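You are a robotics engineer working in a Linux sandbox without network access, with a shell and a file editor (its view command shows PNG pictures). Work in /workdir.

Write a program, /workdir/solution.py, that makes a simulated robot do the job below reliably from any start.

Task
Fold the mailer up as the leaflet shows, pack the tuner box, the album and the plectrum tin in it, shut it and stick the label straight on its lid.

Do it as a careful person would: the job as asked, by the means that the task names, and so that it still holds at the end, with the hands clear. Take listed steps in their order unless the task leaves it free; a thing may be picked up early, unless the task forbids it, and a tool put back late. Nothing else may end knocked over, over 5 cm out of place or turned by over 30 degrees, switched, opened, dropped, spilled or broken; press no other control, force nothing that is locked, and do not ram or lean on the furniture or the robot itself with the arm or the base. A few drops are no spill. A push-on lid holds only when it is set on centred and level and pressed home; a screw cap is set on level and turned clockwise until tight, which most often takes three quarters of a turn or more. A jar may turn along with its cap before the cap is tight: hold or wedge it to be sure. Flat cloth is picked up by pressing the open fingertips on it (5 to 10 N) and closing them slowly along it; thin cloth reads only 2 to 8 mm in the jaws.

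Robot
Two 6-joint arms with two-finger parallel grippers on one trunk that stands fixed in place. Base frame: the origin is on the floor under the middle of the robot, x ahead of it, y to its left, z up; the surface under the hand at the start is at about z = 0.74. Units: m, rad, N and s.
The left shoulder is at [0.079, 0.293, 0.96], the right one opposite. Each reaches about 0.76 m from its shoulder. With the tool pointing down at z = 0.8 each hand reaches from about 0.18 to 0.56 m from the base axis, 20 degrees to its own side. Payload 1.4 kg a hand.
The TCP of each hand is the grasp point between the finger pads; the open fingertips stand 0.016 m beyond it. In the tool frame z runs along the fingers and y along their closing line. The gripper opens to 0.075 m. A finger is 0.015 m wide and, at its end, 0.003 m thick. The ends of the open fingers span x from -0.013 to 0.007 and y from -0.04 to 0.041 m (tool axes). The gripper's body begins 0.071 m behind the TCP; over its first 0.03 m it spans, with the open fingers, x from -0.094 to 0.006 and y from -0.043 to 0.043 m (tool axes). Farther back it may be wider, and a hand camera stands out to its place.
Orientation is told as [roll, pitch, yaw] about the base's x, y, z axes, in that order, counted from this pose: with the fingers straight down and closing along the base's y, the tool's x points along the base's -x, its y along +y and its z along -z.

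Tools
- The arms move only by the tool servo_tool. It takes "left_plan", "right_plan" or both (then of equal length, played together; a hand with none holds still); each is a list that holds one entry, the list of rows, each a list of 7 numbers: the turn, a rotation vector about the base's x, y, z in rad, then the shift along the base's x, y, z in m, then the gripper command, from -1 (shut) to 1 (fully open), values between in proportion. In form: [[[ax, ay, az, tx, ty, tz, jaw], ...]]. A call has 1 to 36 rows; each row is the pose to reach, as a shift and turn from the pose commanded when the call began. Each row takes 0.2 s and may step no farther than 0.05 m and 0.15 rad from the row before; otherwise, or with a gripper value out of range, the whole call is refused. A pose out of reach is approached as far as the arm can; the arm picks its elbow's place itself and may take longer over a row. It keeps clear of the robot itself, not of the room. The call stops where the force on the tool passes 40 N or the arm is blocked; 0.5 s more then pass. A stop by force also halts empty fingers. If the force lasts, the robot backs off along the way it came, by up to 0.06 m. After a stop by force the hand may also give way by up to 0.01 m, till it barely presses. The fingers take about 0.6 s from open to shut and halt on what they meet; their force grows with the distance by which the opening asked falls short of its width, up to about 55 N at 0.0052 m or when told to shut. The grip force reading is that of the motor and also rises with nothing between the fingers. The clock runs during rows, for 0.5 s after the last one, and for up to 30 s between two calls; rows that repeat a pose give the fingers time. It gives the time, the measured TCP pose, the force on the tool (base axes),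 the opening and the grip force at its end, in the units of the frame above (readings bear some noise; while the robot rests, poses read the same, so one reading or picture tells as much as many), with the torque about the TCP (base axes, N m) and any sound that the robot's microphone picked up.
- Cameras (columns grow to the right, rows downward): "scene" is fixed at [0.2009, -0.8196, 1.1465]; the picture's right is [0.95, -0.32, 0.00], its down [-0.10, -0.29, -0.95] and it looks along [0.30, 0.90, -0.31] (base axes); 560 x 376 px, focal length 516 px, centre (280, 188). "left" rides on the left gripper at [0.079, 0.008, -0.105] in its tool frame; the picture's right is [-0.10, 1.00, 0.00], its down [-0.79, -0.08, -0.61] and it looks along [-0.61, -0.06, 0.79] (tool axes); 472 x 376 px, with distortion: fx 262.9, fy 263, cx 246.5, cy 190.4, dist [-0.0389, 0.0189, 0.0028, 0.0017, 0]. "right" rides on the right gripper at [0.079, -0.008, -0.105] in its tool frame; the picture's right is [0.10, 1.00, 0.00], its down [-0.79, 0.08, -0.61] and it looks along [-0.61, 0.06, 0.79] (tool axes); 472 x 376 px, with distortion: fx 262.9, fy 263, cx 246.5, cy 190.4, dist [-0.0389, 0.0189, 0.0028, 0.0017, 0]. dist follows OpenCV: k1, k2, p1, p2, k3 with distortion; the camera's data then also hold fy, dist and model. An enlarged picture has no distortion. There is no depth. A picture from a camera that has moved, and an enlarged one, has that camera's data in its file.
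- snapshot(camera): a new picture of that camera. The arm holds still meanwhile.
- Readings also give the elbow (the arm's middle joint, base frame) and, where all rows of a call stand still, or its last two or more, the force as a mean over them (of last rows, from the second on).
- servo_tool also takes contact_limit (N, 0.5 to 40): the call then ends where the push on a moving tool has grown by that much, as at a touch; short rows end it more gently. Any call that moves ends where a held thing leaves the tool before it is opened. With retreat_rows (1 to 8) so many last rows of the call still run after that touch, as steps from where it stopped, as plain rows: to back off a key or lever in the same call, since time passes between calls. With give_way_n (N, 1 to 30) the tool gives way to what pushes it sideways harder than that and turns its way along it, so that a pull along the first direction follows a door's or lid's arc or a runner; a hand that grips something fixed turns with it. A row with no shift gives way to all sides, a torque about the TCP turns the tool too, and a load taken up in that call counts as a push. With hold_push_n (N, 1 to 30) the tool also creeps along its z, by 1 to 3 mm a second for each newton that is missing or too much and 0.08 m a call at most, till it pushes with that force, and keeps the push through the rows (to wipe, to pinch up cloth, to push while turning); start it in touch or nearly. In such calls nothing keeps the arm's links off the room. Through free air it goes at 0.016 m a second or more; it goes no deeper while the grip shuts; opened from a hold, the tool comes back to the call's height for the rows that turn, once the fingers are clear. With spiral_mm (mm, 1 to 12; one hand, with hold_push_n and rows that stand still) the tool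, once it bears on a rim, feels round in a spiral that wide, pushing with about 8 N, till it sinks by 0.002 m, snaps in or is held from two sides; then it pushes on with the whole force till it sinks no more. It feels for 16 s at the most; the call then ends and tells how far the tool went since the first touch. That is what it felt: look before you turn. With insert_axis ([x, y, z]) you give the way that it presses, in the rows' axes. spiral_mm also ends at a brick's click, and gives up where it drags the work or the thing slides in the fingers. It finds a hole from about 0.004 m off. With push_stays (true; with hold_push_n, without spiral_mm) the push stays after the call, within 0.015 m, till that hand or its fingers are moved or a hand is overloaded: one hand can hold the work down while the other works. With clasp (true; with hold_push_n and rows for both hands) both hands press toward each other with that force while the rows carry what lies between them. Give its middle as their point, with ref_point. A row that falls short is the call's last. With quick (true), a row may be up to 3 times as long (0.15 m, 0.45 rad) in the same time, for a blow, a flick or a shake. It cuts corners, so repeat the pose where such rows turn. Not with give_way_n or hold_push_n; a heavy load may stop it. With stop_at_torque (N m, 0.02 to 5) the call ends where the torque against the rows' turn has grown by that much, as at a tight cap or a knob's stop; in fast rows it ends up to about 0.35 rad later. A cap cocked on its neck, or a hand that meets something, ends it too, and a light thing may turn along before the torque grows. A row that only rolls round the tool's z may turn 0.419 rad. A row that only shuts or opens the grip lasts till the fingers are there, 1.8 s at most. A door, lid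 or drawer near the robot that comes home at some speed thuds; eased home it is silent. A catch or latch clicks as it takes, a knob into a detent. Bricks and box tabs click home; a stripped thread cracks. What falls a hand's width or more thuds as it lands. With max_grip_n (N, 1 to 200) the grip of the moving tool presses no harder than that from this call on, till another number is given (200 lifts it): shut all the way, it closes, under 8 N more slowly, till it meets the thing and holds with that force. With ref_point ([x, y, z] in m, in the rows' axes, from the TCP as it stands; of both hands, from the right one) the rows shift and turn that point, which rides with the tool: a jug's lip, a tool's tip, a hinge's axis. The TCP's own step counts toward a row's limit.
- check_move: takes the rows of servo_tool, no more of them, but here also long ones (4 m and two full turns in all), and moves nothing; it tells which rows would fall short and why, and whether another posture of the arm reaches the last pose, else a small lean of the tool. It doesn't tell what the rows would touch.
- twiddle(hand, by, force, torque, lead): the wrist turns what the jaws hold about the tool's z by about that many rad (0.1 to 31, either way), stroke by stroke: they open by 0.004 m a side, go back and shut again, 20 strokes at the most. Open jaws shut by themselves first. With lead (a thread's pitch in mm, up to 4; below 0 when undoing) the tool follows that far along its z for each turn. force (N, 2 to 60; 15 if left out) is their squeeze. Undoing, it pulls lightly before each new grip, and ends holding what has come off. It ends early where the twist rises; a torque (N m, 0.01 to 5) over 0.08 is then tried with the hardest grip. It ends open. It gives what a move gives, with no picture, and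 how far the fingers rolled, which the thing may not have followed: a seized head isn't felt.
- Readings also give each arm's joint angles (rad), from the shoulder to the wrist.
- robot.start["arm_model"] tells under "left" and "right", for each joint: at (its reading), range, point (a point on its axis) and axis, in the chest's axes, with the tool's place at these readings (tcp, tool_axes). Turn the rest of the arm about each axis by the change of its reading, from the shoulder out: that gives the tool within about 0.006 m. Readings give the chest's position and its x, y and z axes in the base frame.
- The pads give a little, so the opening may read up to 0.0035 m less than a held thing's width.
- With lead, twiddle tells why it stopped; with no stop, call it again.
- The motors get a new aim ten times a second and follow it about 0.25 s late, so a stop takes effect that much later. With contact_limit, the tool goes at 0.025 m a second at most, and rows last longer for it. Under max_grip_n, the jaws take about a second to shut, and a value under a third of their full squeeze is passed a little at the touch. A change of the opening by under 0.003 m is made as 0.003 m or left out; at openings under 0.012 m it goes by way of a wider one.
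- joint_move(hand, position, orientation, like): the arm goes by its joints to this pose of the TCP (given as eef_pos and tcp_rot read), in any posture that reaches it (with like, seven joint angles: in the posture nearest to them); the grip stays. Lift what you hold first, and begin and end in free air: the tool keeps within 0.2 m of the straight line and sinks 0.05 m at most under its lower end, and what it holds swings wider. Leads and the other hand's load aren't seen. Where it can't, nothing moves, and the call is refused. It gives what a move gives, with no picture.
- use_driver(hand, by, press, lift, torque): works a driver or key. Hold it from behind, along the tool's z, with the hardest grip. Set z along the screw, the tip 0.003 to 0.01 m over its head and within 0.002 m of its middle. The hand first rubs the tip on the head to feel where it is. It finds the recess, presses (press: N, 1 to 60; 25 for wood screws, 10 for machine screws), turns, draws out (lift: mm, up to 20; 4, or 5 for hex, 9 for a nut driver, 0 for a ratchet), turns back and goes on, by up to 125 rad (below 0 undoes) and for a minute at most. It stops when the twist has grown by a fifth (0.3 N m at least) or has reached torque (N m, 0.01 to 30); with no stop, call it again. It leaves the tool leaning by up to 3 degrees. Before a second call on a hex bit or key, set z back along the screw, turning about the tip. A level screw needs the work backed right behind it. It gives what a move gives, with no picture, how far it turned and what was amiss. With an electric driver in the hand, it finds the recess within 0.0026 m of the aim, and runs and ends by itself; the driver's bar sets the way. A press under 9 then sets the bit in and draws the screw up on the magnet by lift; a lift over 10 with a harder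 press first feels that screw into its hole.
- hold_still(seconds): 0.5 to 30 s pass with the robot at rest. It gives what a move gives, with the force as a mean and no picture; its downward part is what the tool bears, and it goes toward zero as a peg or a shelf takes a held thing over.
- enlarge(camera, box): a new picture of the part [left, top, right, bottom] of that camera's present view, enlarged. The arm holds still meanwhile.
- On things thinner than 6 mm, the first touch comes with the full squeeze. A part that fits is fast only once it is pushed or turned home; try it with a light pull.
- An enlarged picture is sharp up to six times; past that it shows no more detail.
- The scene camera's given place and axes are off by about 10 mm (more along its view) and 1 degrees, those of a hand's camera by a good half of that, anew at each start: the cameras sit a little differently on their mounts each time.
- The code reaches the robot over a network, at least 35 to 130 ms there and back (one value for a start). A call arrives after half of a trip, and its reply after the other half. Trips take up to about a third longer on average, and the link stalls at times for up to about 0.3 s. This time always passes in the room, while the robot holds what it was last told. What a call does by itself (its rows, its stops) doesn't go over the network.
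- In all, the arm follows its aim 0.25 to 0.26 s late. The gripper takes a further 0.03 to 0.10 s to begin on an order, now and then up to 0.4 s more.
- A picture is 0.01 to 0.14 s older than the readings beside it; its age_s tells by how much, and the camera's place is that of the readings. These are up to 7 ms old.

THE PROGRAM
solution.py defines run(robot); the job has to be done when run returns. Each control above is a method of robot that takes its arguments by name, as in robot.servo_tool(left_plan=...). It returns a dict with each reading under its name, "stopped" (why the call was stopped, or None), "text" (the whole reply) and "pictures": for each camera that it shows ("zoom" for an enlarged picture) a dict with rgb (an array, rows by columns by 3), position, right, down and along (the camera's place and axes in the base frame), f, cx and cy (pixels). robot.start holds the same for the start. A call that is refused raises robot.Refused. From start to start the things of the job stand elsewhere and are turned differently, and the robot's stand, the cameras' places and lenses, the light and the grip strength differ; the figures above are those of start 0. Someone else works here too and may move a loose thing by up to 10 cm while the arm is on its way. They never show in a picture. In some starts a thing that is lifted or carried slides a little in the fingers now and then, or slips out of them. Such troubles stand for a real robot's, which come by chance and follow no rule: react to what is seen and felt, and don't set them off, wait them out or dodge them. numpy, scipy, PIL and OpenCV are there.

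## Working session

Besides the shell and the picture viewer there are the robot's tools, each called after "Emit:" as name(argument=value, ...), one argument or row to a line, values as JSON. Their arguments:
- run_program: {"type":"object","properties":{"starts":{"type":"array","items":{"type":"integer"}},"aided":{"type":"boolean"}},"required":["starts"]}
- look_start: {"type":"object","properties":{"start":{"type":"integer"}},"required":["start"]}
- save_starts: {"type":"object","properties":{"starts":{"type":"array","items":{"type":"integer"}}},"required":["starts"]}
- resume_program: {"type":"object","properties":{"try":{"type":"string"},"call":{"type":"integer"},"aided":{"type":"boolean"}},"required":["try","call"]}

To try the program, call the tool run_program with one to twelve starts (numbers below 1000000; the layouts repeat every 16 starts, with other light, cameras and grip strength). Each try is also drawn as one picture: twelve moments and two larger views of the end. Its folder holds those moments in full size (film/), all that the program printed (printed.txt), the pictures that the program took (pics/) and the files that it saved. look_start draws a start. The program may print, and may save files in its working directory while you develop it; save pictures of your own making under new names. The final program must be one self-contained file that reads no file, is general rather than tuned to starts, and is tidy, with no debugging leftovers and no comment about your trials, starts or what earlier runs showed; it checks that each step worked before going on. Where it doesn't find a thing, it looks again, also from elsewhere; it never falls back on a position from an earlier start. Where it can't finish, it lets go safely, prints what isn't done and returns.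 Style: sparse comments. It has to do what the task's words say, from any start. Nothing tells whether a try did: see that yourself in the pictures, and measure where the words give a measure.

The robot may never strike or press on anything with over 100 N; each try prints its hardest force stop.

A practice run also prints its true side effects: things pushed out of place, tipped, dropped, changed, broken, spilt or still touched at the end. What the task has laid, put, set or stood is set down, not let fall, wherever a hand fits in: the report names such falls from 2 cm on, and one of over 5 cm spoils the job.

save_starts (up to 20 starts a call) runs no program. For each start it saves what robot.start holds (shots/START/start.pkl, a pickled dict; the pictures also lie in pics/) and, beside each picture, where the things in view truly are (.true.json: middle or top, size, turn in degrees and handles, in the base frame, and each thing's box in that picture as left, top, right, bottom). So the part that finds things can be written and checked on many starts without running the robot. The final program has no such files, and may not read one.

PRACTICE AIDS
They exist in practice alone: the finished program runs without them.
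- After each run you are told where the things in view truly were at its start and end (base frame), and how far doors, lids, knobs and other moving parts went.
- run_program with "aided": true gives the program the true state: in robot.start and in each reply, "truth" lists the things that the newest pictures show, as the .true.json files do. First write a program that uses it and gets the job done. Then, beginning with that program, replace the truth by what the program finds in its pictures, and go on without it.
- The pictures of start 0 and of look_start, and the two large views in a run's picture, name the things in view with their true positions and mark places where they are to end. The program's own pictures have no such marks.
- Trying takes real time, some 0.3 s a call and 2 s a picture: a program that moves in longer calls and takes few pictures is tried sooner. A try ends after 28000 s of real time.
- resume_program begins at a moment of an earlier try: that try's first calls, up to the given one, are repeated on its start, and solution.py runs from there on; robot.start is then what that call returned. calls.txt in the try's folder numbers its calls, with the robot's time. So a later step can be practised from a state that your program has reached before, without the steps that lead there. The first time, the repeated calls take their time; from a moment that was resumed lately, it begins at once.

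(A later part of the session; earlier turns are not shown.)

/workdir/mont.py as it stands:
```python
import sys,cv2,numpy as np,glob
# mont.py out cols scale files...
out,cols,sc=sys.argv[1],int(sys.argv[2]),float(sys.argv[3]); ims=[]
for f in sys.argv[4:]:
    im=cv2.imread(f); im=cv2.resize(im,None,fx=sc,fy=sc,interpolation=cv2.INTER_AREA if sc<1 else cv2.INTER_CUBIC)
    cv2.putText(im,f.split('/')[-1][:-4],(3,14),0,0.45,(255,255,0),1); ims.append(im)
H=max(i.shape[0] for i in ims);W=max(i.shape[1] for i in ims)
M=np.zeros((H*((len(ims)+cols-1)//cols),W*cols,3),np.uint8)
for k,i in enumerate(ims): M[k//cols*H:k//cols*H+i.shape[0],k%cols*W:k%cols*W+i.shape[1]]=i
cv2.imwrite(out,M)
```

View /workdir/pics/m.png

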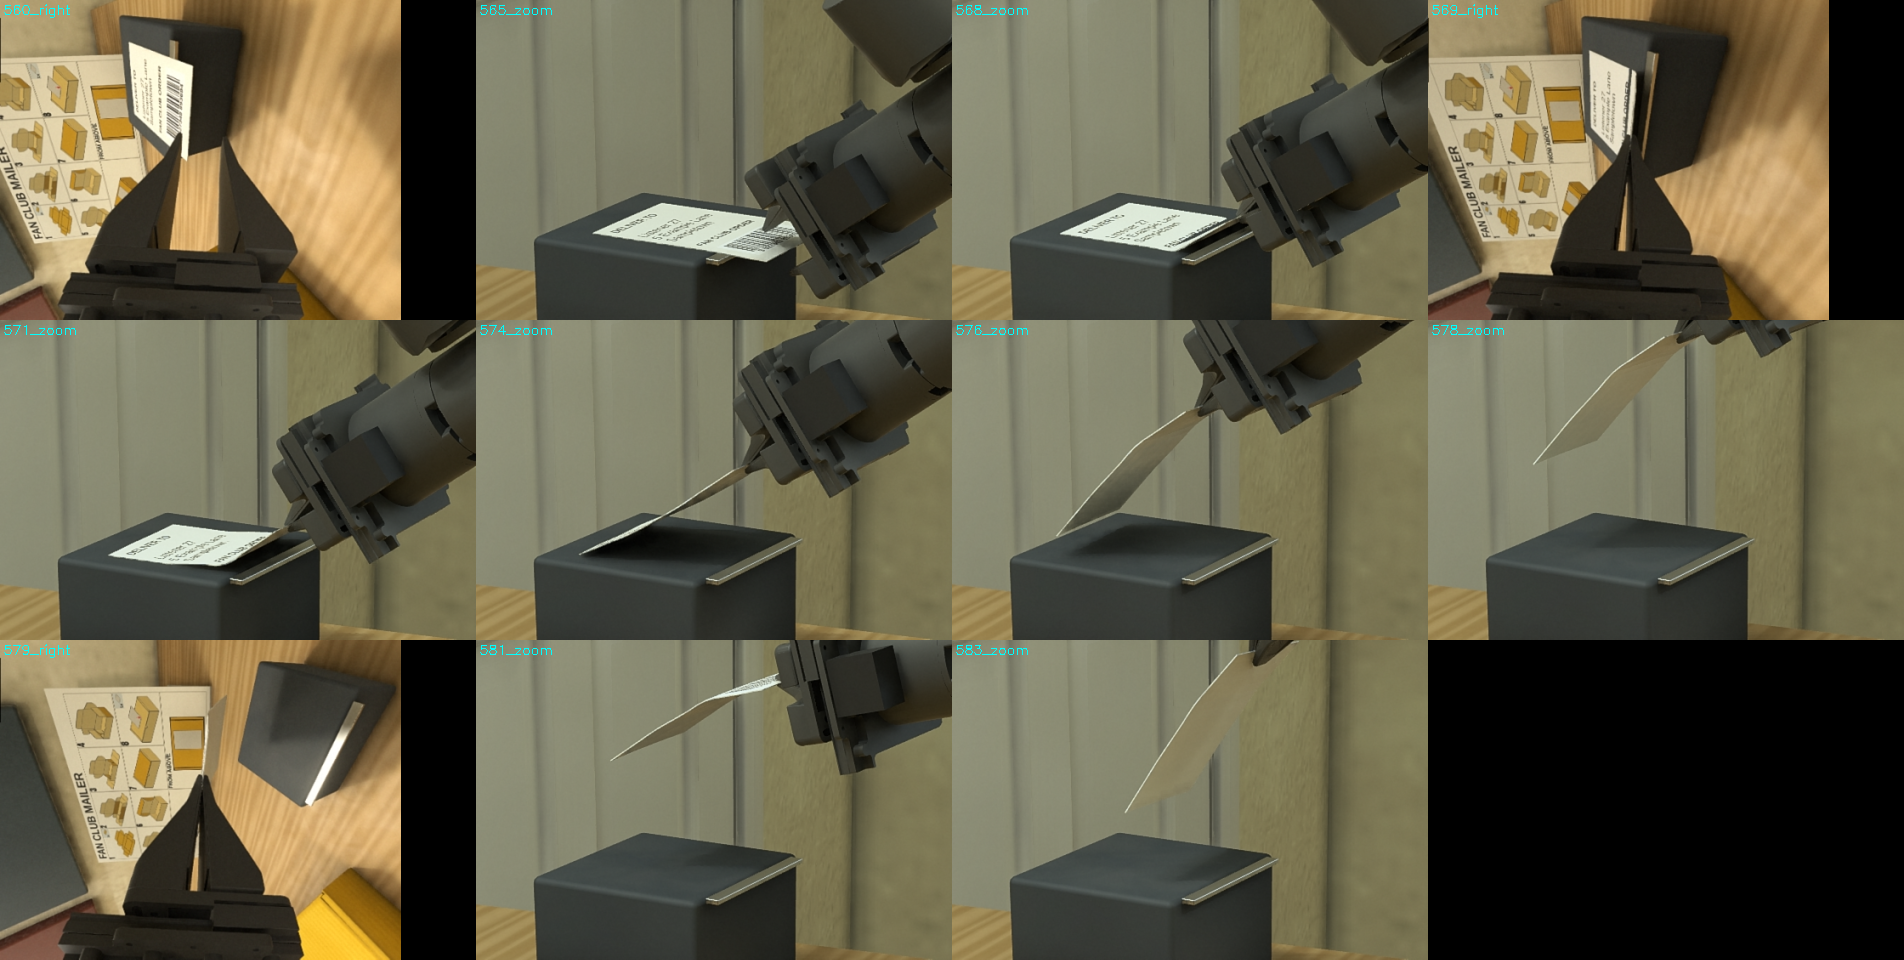

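```bash
cd /workdir && ls && wc -l src/*.py && cat mk.sh last.sh && cat exp/e41.py
```

```text
__pycache__
dry.py
exp
last.sh
lay.py
lib.py
mk.sh
mont.py
pics
runs
shots
solution.py
src
srcs
start0
t.py
t1.py
top.py
top2.py
   91 src/base.py
  127 src/dev.py
  109 src/fit.py
  252 src/folds.py
  138 src/hands.py
  231 src/job.py
  237 src/motion.py
  200 src/plan.py
  300 src/vision.py
  165 src/world.py
 1850 total
#!/bin/bash
# mk.sh exp.py [runs/NNN_startS/name.state]
cd /workdir; cat $(cat srcs) $1 > solution.py
if [ -n "$2" ]; then python3 -c "
import base64,zlib,pickle,sys
d=open('$2','rb').read(); print('STATE=',repr(base64.b64encode(zlib.compress(d)).decode())); print('resume at call',pickle.loads(d)['n'],file=sys.stderr)" >> solution.py; fi
python3 -m py_compile /workdir/solution.py
#!/bin/bash
# last.sh cols scale [pattern] : log and montage of the newest run
R=${R:-$(ls -dt /workdir/runs/*/ | head -1)}; echo $R; [ -z "$Q" ] && cut -c1-${W:-260} $R/log.txt | tail -${N:-60}; tail -5 $R/printed.txt | cut -c1-300
python3 /workdir/mont.py /workdir/pics/m.png ${1:-3} ${2:-0.8} $(ls $R/pics/*.png | grep -v /000_ | grep -E "${3:-.}" | tail -${K:-12})
def run(robot):
    b=begin(robot); L,R=b.left,b.right
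    F=b.label@pose(rv(Z*np.pi/2),[0,0,0.075])
    def aim(x,z,p,op):
        Rr=F[:3,:3]@rv(Y*p*D)
        return Aim(app(F,[-0.045+x,0,z]),leans=[(-Y,Rr[:,2],25),(Z,Rr[:,0],15)],opening=op)
    p=b.plan(R,[[aim(-0.04,0.01,35,0.026),aim(0,0,35,0.026),aim(0,0,35,0),aim(0.008,0.02,35,0),aim(0.02,0.05,35,0),aim(0.035,0.08,35,0),aim(0.035,0.12,35,0),aim(0.0,0.12,10,0),aim(0.0,0.12,50,0)]],2); log(np.round(p.costs))
    b.travel(R,p.Q[0],0.026); b.settle(R); b.picture('right')
    def lab(): return [(t['centre'],t['yaw'],t['tilt'],t['foot_top_z']) for t in b.robot.truth if t['name']=='label']
    for k in range(1,9):
        b.follow(p,[k],0.004); 
        if k==1: b.settle(R)
        if k==2: b.move({R:Way()},hold=3)
        b.zoom('scene',[app(F,[0,0,0.04])],0.09); log(k,(app(inv(F),R.at[:3,3])*1000).round(1),R.width,R.force,lab())
        if k in(2,6): b.picture('right')
        if k==6: save(b,'held')
```

```bash
cd /workdir && cat src/base.py src/motion.py src/plan.py
```

```text
import re

import numpy as np
import cv2
from scipy.spatial.transform import Rotation as Rot
from scipy.optimize import least_squares

X, Y, Z = np.eye(3)
DOWN = np.diag([-1.0, 1.0, -1.0])
D = np.pi / 180


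def rv(v):
    return cv2.Rodrigues(np.asarray(v, float))[0]


def logr(R):
    return Rot.from_matrix(R).as_rotvec()


def unit(v):
    v = np.asarray(v, float)
    return v / np.linalg.norm(v)


def pose(R, p):
    T = np.eye(4)
    T[:3, :3], T[:3, 3] = R, p
    return T


def inv(T):
    return pose(T[:3, :3].T, -T[:3, :3].T @ T[:3, 3])


def app(T, P):
    return np.asarray(P, float) @ T[:3, :3].T + T[:3, 3]


def turn(axis, point, angle):
    R = rv(np.asarray(axis, float) * angle)
    return pose(R, np.asarray(point, float) - R @ point)


class Chain:
    """Forward and inverse kinematics of one arm."""

    def __init__(self, model, chest):
        self.idx = [i for i, a in enumerate(model["axis"]) if np.linalg.norm(a) > 0.5]
        self.axis = [unit(model["axis"][i]) for i in self.idx]
        self.point = [np.array(model["point"][i]) + chest for i in self.idx]
        self.q0 = np.array(model["at"])[self.idx]
        self.lo, self.hi = np.array(model["range"])[self.idx].T
        U, _, V = np.linalg.svd(np.array(model["tool_axes"]).T)
        self.T0 = pose(U @ V, np.array(model["tcp"]) + chest)

    def fk(self, q, jac=False):
        T, axes, points = np.eye(4), [], []
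        for a, p, d in zip(self.axis, self.point, q - self.q0):
            axes.append(T[:3, :3] @ a)
            points.append(app(T, p))
            T = T @ turn(a, p, d)
        T = T @ self.T0
        if not jac:
            return T
        axes, points = np.array(axes), np.array(points)
        return T, np.vstack([np.cross(axes, T[:3, 3] - points).T, axes.T]), points

    def batch(self, Q):
        """Turns, tip places, joint points and joint axes for many postures."""
        R, t, points, axes = np.eye(3)[None], np.zeros((len(Q), 3)), [], []
        for a, p, d in zip(self.axis, self.point, (Q - self.q0).T[..., None, None]):
            K = np.array([[0, -a[2], a[1]], [a[2], 0, -a[0]], [-a[1], a[0], 0]])
            points.append(R @ p + t)
            R = R @ (np.eye(3) + np.sin(d) * K + (1 - np.cos(d)) * (K @ K))
            axes.append(R @ a)
            t = points[-1] - R @ p
        return R @ self.T0[:3, :3], R @ self.T0[:3, 3] + t, np.stack(points, 1), np.stack(axes, 1)

    def ik(self, T, q=None, margin=0.03):
        q = (self.q0 if q is None else q).copy()
        w = np.array([1, 1, 1, 0.2, 0.2, 0.2])
        for _ in range(60):
            F, J, _ = self.fk(q, True)
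            e = w * np.r_[T[:3, 3] - F[:3, 3], logr(T[:3, :3] @ F[:3, :3].T)]
            if np.linalg.norm(e) < 2e-5:
                break
            J = J * w[:, None]
            dq = np.linalg.solve(J.T @ J + (1e-5 + 0.02 * np.linalg.norm(e)) * np.eye(6), J.T @ e)
            q = np.clip(q + dq / max(1, np.abs(dq).max() / 0.4), self.lo + margin, self.hi - margin)
        return q, np.linalg.norm(e)


SIDES = ("left", "right")
LAG = np.array([0.006, 0.028, 0.019, 0.025, 0.021, 0.020])  # rad a joint trails by friction
KP = np.array([80.0, 80.0, 80.0, 10.0, 10.0, 10.0])  # N m / rad
SAG = np.array([0, 0, 0.14, 0.33, 0.06, 0]) * D  # rad / N m
FLEX = np.array([0.12, 0.1, 0.08, 0.25, 0.4, 0]) * D  # rad / N m under a push
LASH = np.array([0.13, 0.1, 0.06, 0.1, 0.12, 0.25]) * D
TIP = 0.016
NO_PUSH = np.zeros(3)


def tool(z, x, p):
    """Fingertip pose at p with the fingers along z and the camera's side toward x."""
    z = unit(z)
    x = unit(np.asarray(x, float) - z * np.dot(x, z))
    return pose(np.c_[x, np.cross(z, x), z], p)


def shift(T, d):
    return pose(T[:3, :3], T[:3, 3] + d)


def blend(A, B, t):
    w = logr(B[:3, :3] @ A[:3, :3].T)
    return pose(rv(w * t) @ A[:3, :3], A[:3, 3] + t * (B[:3, 3] - A[:3, 3]))


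def gap(A, B):
    return np.linalg.norm(A[:3, 3] - B[:3, 3]), np.linalg.norm(logr(A[:3, :3] @ B[:3, :3].T))


TO_TIP = pose(np.eye(3), [0, 0, TIP])


class Arm:
    """One arm. Poses are those of the fingertips; at and goal are true ones, cmd is the motors' own."""

    def __init__(self, name, start):
        self.name = name
        self.side = 1 if name == "left" else -1
        self.chain = Chain(start["arm_model"][name], np.array(start["chest position"]))
        self.chain.T0 = self.chain.T0 @ TO_TIP
        self.zero = np.zeros(6)  # joint zero errors
        self.mount = np.zeros(6)  # camera mount error
        self.lead = np.zeros(6)  # how far each joint's friction is taken up, -1 to 1
        self.push = NO_PUSH
        self.lever = np.zeros(3)  # where on the hand the push acts
        self.read(start)
        self.opening = self.width
        self.rebase()

    def bend(self, q, lead):
        """What sag and backlash add to the joint readings."""
        T, J, p = self.chain.fk(q, True)
        masses = [(1.0, (p[2] + p[3]) / 2, 3), (0.5, p[4], 4), (0.4, p[5], 5), (0.7, app(T, [-0.04, 0, -0.12]), 6)]
        load = [sum(m * 9.8 * np.cross(c - p[j], -Z) @ J[3:, j] for m, c, k in masses if k > j) for j in range(6)]
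        return SAG * load - LASH * np.clip(lead, -1, 1) - FLEX * self.torques(T, J)

    def torques(self, T, J):
        return J.T @ np.r_[self.push, np.cross(T[:3, :3] @ self.lever, self.push)]

    def read(self, r):
        R = Rot.from_euler("xyz", r[self.name + "_tcp_rot"]).as_matrix() @ DOWN
        self.reported = pose(R, r[self.name + "_eef_pos"]) @ TO_TIP
        q = np.array(r[self.name + "_joint angles"])[self.chain.idx]
        self.q_motor = self.chain.ik(self.reported, q, 0)[0]
        self.q = self.q_motor + self.zero + self.bend(self.q_motor, self.lead)
        self.at = self.chain.fk(self.q)
        self.force = np.array(r[self.name + "_ft_force"])
        self.width = r[self.name + "_width"]

    def rebase(self, cmd=None):
        self.cmd, self.goal, self.q_goal = self.reported if cmd is None else cmd, self.at, self.q
        self.lead, self.push = np.zeros(6), NO_PUSH

    def rest(self, keep_turn=True):
        """Takes the place where the tips have met something as the goal."""
        self.goal = pose((self.goal if keep_turn else self.at)[:3, :3], self.at[:3, 3])
        self.q_goal, self.lead = self.chain.ik(self.goal, self.q)[0], np.zeros(6)

    def command(self, T, push):
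        """The command that brings the tips to T, allowing for friction and for the push wanted."""
        q, _ = self.chain.ik(T, self.q_goal)
        self.lead = np.clip(self.lead + (q - self.q_goal) / 0.003, -1, 1)
        self.goal, self.q_goal, self.push = T, q, push
        return self.aim()

    def aim(self):
        T, J, _ = self.chain.fk(self.q_goal, True)
        q = self.q_goal - self.zero - self.bend(self.q_goal, self.lead) + LAG * self.lead + self.torques(T, J) / KP
        return self.chain.fk(np.clip(q, self.chain.lo + 0.015, self.chain.hi - 0.015))

    def correction(self):
        e = np.clip(self.q_goal - self.q, -0.03, 0.03)
        ahead = self.lead * LAG
        new = np.where(e * ahead > 0, ahead + e, np.sign(e) * LAG * 0.8)
        self.lead = np.where(np.abs(e) > [0.0012, 0.002, 0.002, 0.004, 0.004, 0.008], new, ahead) / LAG
        return self.aim()

    def solids(self, q=None, width=None):
        """Convex pieces that make up the hand, then those of the arm."""
        T, _, p = self.chain.fk(self.q if q is None else q, True)
        hand = [app(T, s) for s in hand_solids(self.width if width is None else width)]
        links = [(p[0] - 0.03 * Z, p[1], 0.05), (p[1], p[2], 0.045), (p[2], p[3], 0.045), (p[3], p[4], 0.042), (p[4], p[5], 0.04)]
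        return hand, [np.vstack([a + r * BALL, b + r * BALL]) for a, b, r in links]


def slab(x0, x1, y0, y1, z):
    return [(x, y, z) for x in (x0, x1) for y in (y0, y1)]


BALL = np.array([unit(np.subtract(p, 1)) for p in np.ndindex(3, 3, 3) if p != (1, 1, 1)])
FINGER = [(0, -0.006, 0.003), (-0.027, -0.031, 0.008), (-0.051, -0.052, 0.018), (-0.067, -0.094, 0.026), (-0.085, -0.094, 0.029)]


def hand_solids(width):
    out = []
    for s in (-1, 1):
        cuts = [slab(x, 0.006, s * width / 2, s * (width / 2 + t), z) for z, x, t in FINGER]
        out += [a + b for a, b in zip(cuts, cuts[1:])]
    half = max(0.046, width / 2 + 0.03)
    out.append(slab(-0.098, 0.006, -half, half, -0.085) + slab(-0.098, 0.006, -0.046, 0.046, -0.11))
    out.append(slab(-0.095, -0.014, -0.03, 0.03, -0.11) + slab(-0.075, -0.014, -0.03, 0.03, -0.17))
    out.append(slab(-0.02, 0.11, -0.02, 0.02, -0.115) + slab(-0.02, 0.11, -0.02, 0.02, -0.15))
    return [np.array(s) for s in out]


class Way:
    """A waypoint: pose, jaw opening and push on the surroundings; None keeps the last."""

    def __init__(self, T=None, opening=None, push=None, speed=0.03):
        self.T, self.opening, self.push, self.speed = T, opening, push, speed


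class Body:
    """Both arms, moved by waypoints."""

    def __init__(self, robot):
        self.robot = robot
        self.arms = {h: Arm(h, robot.start) for h in SIDES}
        self.left, self.right = self.arms["left"], self.arms["right"]
        self.reply = robot.start
        self.clicks = 0

    def send(self, rows, **options):
        count = len(next(iter(rows.values())))
        for a in range(0, count, 36):
            plans, first = {}, {h: self.arms[h].cmd for h in rows}
            for h, part in rows.items():
                arm, part = self.arms[h], part[a:a + 36]
                C = arm.cmd @ inv(TO_TIP)
                plans[h + "_plan"] = [[
                    [*map(float, logr(T[:3, :3] @ C[:3, :3].T)), *map(float, (T @ inv(TO_TIP) - C)[:3, 3]),
                     float(np.clip(w / 0.0375 - 1, -1, 1))] for T, w in part]]
                arm.cmd = part[-1][0]
            self.reply = self.robot.servo_tool(**plans, **options)
            self.clicks += self.reply["text"].count("click")
            for arm in self.arms.values():
                arm.read(self.reply)
            short = re.findall(r"(left|right) hand out of reach.*?\(row (\d+):.*?short by ([\d.]+) m", self.reply["text"])
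            let_go = re.search(r"row (\d+).*left the tool", self.reply["stopped"] or "")
            if let_go:
                still = {h: [(arm.cmd, arm.opening)] for h, arm in self.arms.items() if h not in rows}
                for arm in self.arms.values():
                    arm.cmd = arm.reported
                if still:
                    self.play(still)
                done = a + min(int(let_go[1]), count - a - 1)
                return self.play({h: part[done:] for h, part in rows.items()}, **options)
            if self.reply["stopped"]:
                for arm in self.arms.values():
                    arm.rebase()
                return False
            if short:
                k = min(int(row) for _, row, _ in short)
                for h in rows:
                    A, B = (first[h], *[T for T, _ in rows[h][a:]])[k - 1:k + 1]
                    left = sum(float(d) for g, row, d in short if g == h and int(row) == k)
                    self.arms[h].rebase(blend(B, A, min(1.0, left / (gap(A, B)[0] + 1e-6))))
                return False
        return True

    def play(self, rows, **options):
        """Sends commands, with rows put in where a step would be too long."""
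        last = {h: self.arms[h].cmd for h in rows}
        out = {h: [] for h in rows}
        for i in range(len(next(iter(rows.values())))):
            steps = [gap(last[h] @ inv(TO_TIP), rows[h][i][0] @ inv(TO_TIP)) for h in rows]
            n = int(max(max(d / 0.047, a / 0.14) for d, a in steps)) + 1
            for h in rows:
                T, w = rows[h][i]
                out[h] += [(blend(last[h], T, (k + 1) / n), w) for k in range(n)]
                last[h] = T
        return self.send(out, **options)

    def move(self, ways, hold=0, **options):
        """ways maps arms to waypoints; the arms' n-th waypoints are reached together."""
        ways = {a: w if isinstance(w, list) else [w] for a, w in ways.items()}
        rows = {a.name: [] for a in ways}
        for i in range(max(map(len, ways.values()))):
            legs, n = {}, 1
            for a, ws in ways.items():
                w = ws[i] if i < len(ws) else Way()
                T = a.goal if w.T is None else w.T
                push = a.push if w.push is None else np.asarray(w.push, float)
                d, ang = gap(a.goal, T)
                n = max(n, int(np.ceil(max(d / w.speed, ang / 0.12, np.linalg.norm(push - a.push) / 3) - 1e-6)))
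                legs[a] = (a.goal, T, a.push, push, a.opening)
                a.opening = a.opening if w.opening is None else w.opening
            for a, (A, B, f, g, was) in legs.items():
                for t in np.arange(1, n + 1) / n:
                    rows[a.name].append((a.command(blend(A, B, t), f + t * (g - f)), was + t * (a.opening - was)))
        for h in rows:
            rows[h] += rows[h][-1:] * hold
        return self.play(rows, **options)

    def settle(self, *arms, tol=0.0012, tries=3):
        for _ in range(tries):
            off = [a for a in arms if gap(a.at, a.goal)[0] > tol]
            if not off:
                break
            self.play({a.name: [(a.correction(), a.opening)] for a in off})

    def resync(self, arm):
        """In free air: if the hand is far from where it was sent, gives the motors an absolute command."""
        distance, angle = gap(arm.at, arm.goal)
        if distance < 0.017 and angle < 0.08:
            return False
        arm.rebase()
        try:
            self.reply = self.robot.joint_move(hand=arm.name, position=self.reply[arm.name + "_eef_pos"], orientation=self.reply[arm.name + "_tcp_rot"],
                                               like=self.reply[arm.name + "_joint angles"])
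        except self.robot.Refused:
            return True
        arm.read(self.reply)
        return True


def surface(solid, step):
    """Points on the edges and faces of a piece given by two four-cornered ends."""
    a, b = solid[:4], solid[4:]
    spans = (a[0] - a[2], b[0] - b[2]), (a[0] - a[1], b[0] - b[1]), a - b
    i, j, k = np.meshgrid(*[np.linspace(0, 1, int(np.linalg.norm(s, axis=1).max() / step) + 2) for s in spans])
    on = (i % 1 == 0) | (j % 1 == 0) | (k % 1 == 0)
    i, j, k = i[on, None], j[on, None], k[on, None]
    ends = [(1 - i) * ((1 - j) * e[0] + j * e[1]) + i * ((1 - j) * e[2] + j * e[3]) for e in (a, b)]
    return (1 - k) * ends[0] + k * ends[1]


def panel_points(outline, step=0.011):
    rim = [a + (b - a) * t for a, b in zip(outline, np.roll(outline, -1, 0))
           for t in np.linspace(0, 1, int(np.linalg.norm(b - a) / 0.007) + 1, endpoint=False)]
    grid = np.stack(np.meshgrid(*map(np.arange, outline.min(0) + step / 2, outline.max(0), (step, step))), -1).reshape(-1, 2)
    P = np.vstack([rim, grid[inside(outline, grid)]])
    return np.c_[P, np.full(len(P), MID)]


PANEL_POINTS = {n: panel_points(p[3]) for n, p in PANELS.items()}
STAND_POINTS = surface(np.array(slab(0.11, 0.15, -0.42, 0.42, 0.835) + slab(0.11, 0.15, -0.42, 0.42, 0.895)), 0.02)
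WRIST = np.array([-0.044, 0, -0.182])
NOTHING = np.zeros((0, 3))


def box_distance(P, low, high):
    d = np.maximum(np.subtract(low, P), P - high)
    return np.linalg.norm(np.maximum(d, 0), axis=-1) + np.minimum(d.max(-1), 0)


def rod_distance(P, a, b):
    a, d = a[:, None], (b - a)[:, None]
    t = np.clip(np.sum((P - a) * d, -1) / np.sum(d * d, -1), 0, 1)
    return np.linalg.norm(P - a - t[..., None] * d, axis=-1)


def arm_distance(R, t, joints, width, points):
    """Distances of points from the hand and forearm, for a batch of postures."""
    P = (points - t[:, None]) @ R
    x, y, z = P[..., 0], np.abs(P[..., 1]) - width / 2, P[..., 2]
    cuts = np.array(FINGER[::-1]).T
    sides = np.stack([x - 0.006, 0.72 * (np.interp(z, cuts[0], cuts[1]) - x), -y, y - np.interp(z, cuts[0], cuts[2]), z, -0.085 - z], -1)
    finger = np.linalg.norm(np.maximum(sides, 0), axis=-1) + np.minimum(sides.max(-1), 0)
    half = max(0.046, width / 2 + 0.03)
    wrist = t + R @ WRIST
    return np.min([
        finger, box_distance(P, (-0.098, -half, -0.11), (0.006, half, -0.085)),
        box_distance(P, (-0.02, -0.02, -0.15), (0.11, 0.02, -0.115)),
        rod_distance(points, t + R @ [-0.05, 0, -0.125], wrist) - 0.038,
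        rod_distance(points, wrist, joints[:, 3]) - 0.045, np.linalg.norm(points - joints[:, 3:4], axis=-1) - 0.06,
        rod_distance(points, joints[:, 3], joints[:, 2]) - 0.042], 0)


def arm_points(arm, q, width):
    R, t, joints, _ = arm.chain.batch(q[None])
    T, wrist = pose(R[0], t[0]), t[0] + R[0] @ WRIST
    rods = [(app(T, [-0.05, 0, -0.125]), wrist, 0.038), (wrist, joints[0, 3], 0.045), (joints[0, 3], joints[0, 2], 0.06)]
    return np.vstack([app(T, surface(s, 0.028)) for s in hand_solids(width)]
                     + [a + (b - a) * k + r * BALL for a, b, r in rods for k in np.linspace(0, 1, int(np.linalg.norm(b - a) / 0.04) + 2)] + [joints[0, 3] + 0.06 * BALL])


class Aim:
    """What one waypoint asks: the hand's point `on` at `at`, leanings (tool axis, direction, weight) and room."""

    def __init__(self, at, on=(0, 0, 0), leans=(), opening=0.0, push=NO_PUSH, things=NOTHING, other=NOTHING,
                 firm=1.0, room=0.014, touch=True):
        self.at, self.on, self.leans, self.opening = np.array(at, float), np.array(on, float), leans, opening
        self.push, self.things, self.firm, self.room, self.touch = np.array(push, float), things, firm, room, touch
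        self.robot = np.vstack([STAND_POINTS, other])
        self.robot_room = np.r_[np.full(len(STAND_POINTS), 0.025), np.full(len(other), 0.05)]
        self.corners = np.vstack(hand_solids(opening))


def motor_angles(arm, Q, push):
    R, t, joints, axes = arm.chain.batch(Q)
    return Q - arm.zero + np.cross(axes, t[:, None] - joints) @ push / KP


def aim_errors(arm, aim, q):
    """Weighted shortfalls of one waypoint at q and at small steps from it."""
    Q = q + np.vstack([np.zeros(6), 1e-4 * np.eye(6)])
    R, t, joints, _ = arm.chain.batch(Q)
    motor = motor_angles(arm, Q, aim.push)
    out = [(t + R @ aim.on - aim.at) * aim.firm / 0.001]
    out += [(R @ a - b) * w if np.ndim(b) else ((R @ a)[:, 2:] - b) * w for a, b, w in aim.leans]
    out.append(np.maximum(np.maximum(arm.chain.lo - motor, motor - arm.chain.hi) + 0.09, 0) * 60)
    out.append(np.maximum(Q[:, 2:3] - 2.65, 0) * 15 + np.maximum(0.95 - np.minimum(Q, motor)[:, 2:3], 0) * 25)
    lowest = TABLE + (np.minimum(-0.25 * aim.corners[:, 2] - 0.006, 0.014) if aim.touch else aim.room)
    out.append(np.maximum(lowest - (aim.corners @ R[:, 2].T).T - t[:, 2:], 0) / 0.003)
    reach = np.linalg.norm(aim.things - t[0] - R[0] @ aim.on, axis=1)
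    room = np.clip(0.35 * reach - 0.009, -0.008 if aim.touch else aim.room, aim.room)
    for state, points, room, scale in (((R, t, joints), aim.things, room, 0.004),
                                       (arm.chain.batch(motor)[:3], aim.robot, aim.robot_room, 0.003)):
        short = room - arm_distance(*[s[:1] for s in state], aim.opening, points)[0]
        worst = np.argsort(-short)[:min(np.sum(short > 0), 40)]
        weight = 1 / (scale * (1 + 0.25 * np.arange(len(worst))))
        out.append((room[worst] - arm_distance(*state, aim.opening, points[worst])) * weight)
    out = np.hstack(out)
    return out[0], (out[1:] - out[0]).T / 1e-4


def solve(arm, aims, Q, smooth=2.0, rounds=25, fixed=()):
    """Joint angles that best meet a row of aims, and what they still cost."""
    n = len(aims)
    S = np.kron(np.diff(np.eye(n), axis=0), np.eye(6)) * smooth
    S = S.T @ S
    free = np.array([k not in fixed for k in range(n)])

    def weigh(Q):
        parts = [aim_errors(arm, a, q) if f else (np.zeros(6), 1e5 * np.eye(6)) for a, q, f in zip(aims, Q, free)]
        return sum(e @ e for e, _ in parts) + Q.ravel() @ S @ Q.ravel(), parts
    (cost, parts), damp = weigh(Q), 100.0
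    for _ in range(rounds):
        H, g = S + damp * np.eye(6 * n), S @ Q.ravel()
        for k, (e, J) in enumerate(parts):
            H[6 * k:6 * k + 6, 6 * k:6 * k + 6] += J.T @ J
            g[6 * k:6 * k + 6] += J.T @ e
        step = np.linalg.solve(H, -g).reshape(n, 6)
        new = Q + step / np.maximum(1, np.abs(step).max(1, keepdims=True) / 0.3)
        for _ in range(2):
            new[free] = pull_in(arm, aims, new, [(e + J @ d)[:3] for (e, J), d in zip(parts, new - Q)])[free]
        trial = weigh(new)
        if trial[0] < cost:
            done = cost - trial[0] < 0.004 * cost + 0.01 and damp < 50
            Q, (cost, parts), damp = new, trial, max(damp / 4, 0.5)
            if done:
                break
        elif damp > 2e4:
            break
        else:
            damp *= 6
    return Q, [e @ e for e, _ in parts], cost


def pull_in(arm, aims, Q, errors):
    """Takes the curvature out of a step, so that each point lies where the linear step meant it to."""
    R, t, joints, axes = arm.chain.batch(Q)
    p = t + np.einsum("kij,kj->ki", R, [a.on for a in aims])
    want = np.array([a.at + e * 0.001 / a.firm for a, e in zip(aims, errors)])
    J = np.cross(axes, p[:, None] - joints)
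    return Q + (J @ np.linalg.solve(J.transpose(0, 2, 1) @ J + 1e-4 * np.eye(3), (want - p)[..., None]))[..., 0]


class Plan:
    """The cheapest of several ways (lists of aims) to do one thing."""

    def __init__(self, arm, choices, seeds=((0, -1.3), (0, 0), (0, 1.3)), smooth=2.0):
        self.arm, starts = arm, []
        for k, aims in enumerate(choices):
            bare = [Aim(a.at, a.on, a.leans, a.opening, a.push, firm=a.firm) for a in aims]
            d = aims[0].at - arm.chain.point[0]
            for swing, roll in seeds:
                Q = [np.array([-arm.side * np.arctan2(d[1], d[0]), 0.4, 1.5, 1.0, np.pi / 2 + swing, roll])]
                for a in bare:
                    Q.append(solve(arm, [a], Q[-1][None], rounds=12)[0][0])
                Q = np.array(Q[1:])
                if all(j != k or np.abs(Q - P).max() > 0.25 for _, j, P in starts):
                    Q, _, cost = solve(arm, aims, Q, smooth, 6)
                    starts.append((cost, k, Q))
        ends = [(solve(arm, choices[k], Q, smooth), k) for _, k, Q in sorted(starts, key=lambda s: s[0])[:3]]
        (self.Q, self.costs, self.cost), self.choice = min(ends, key=lambda e: e[0][2])
        self.aims = choices[self.choice]
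        self.poses = [arm.chain.fk(q) for q in self.Q]

    def swept(self, which=slice(None)):
        """The points that this arm's motors are told to pass."""
        return np.vstack([arm_points(self.arm, motor_angles(self.arm, q[None], a.push)[0], a.opening)
                          for q, a in zip(self.Q[which], self.aims[which])])


def clearance(arm, Q, width, points):
    return arm_distance(*arm.chain.batch(Q)[:3], width, points).min(1) if len(points) else np.ones(len(Q))


def between(Q, n):
    return np.vstack([np.linspace(a, b, n, endpoint=False) for a, b in zip(Q, Q[1:])] + [Q[-1]])


def route(arm, q0, q1, opening, things, other, room=0.025):
    """Postures that lead from q0 to q1 clear of everything, and the least room they leave."""
    A, B = arm.chain.fk(q0)[:3, 3], arm.chain.fk(q1)[:3, 3]
    n = int(np.clip(max(np.linalg.norm(B - A) / 0.03, np.abs(q1 - q0).max() / 0.2), 3, 12)) + 2
    t = np.linspace(0, 1, n)[:, None]
    ends = clearance(arm, np.array([q0, q1]), opening, things)
    best = (-np.inf, None)
    for bulge in ([0, 0, 0.02], [0, 0, 0.08], [-0.06, 0, 0.08], [-0.03, 0.1 * arm.side, 0.08], [0, 0, 0.16]):
        P = A + t * (B - A) + np.sqrt(np.abs(np.sin(np.pi * t))) * bulge
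        Q = q0 + t * (q1 - q0)
        Q[1:-1] = [arm.chain.ik(pose(arm.chain.fk(q)[:3, :3], p), q, 0.1)[0] for q, p in zip(Q[1:-1], P[1:-1])]
        aims = [Aim(p, opening=opening, things=things, other=other, firm=0.02, room=room, touch=False) for p in P]
        Q = solve(arm, aims, Q, 6.0, 12, (0, n - 1))[0]
        fine = between(Q, 3)
        least = min(clearance(arm, fine, opening, things).min() - min(ends.min(), 0.012) + 0.012,
                    clearance(arm, fine[2:-2], opening, aims[0].robot).min() + 0.002)
        best = max(best, (least, Q), key=lambda b: b[0])
        if least > 0.009:
            break
    return best[1], best[0]
```

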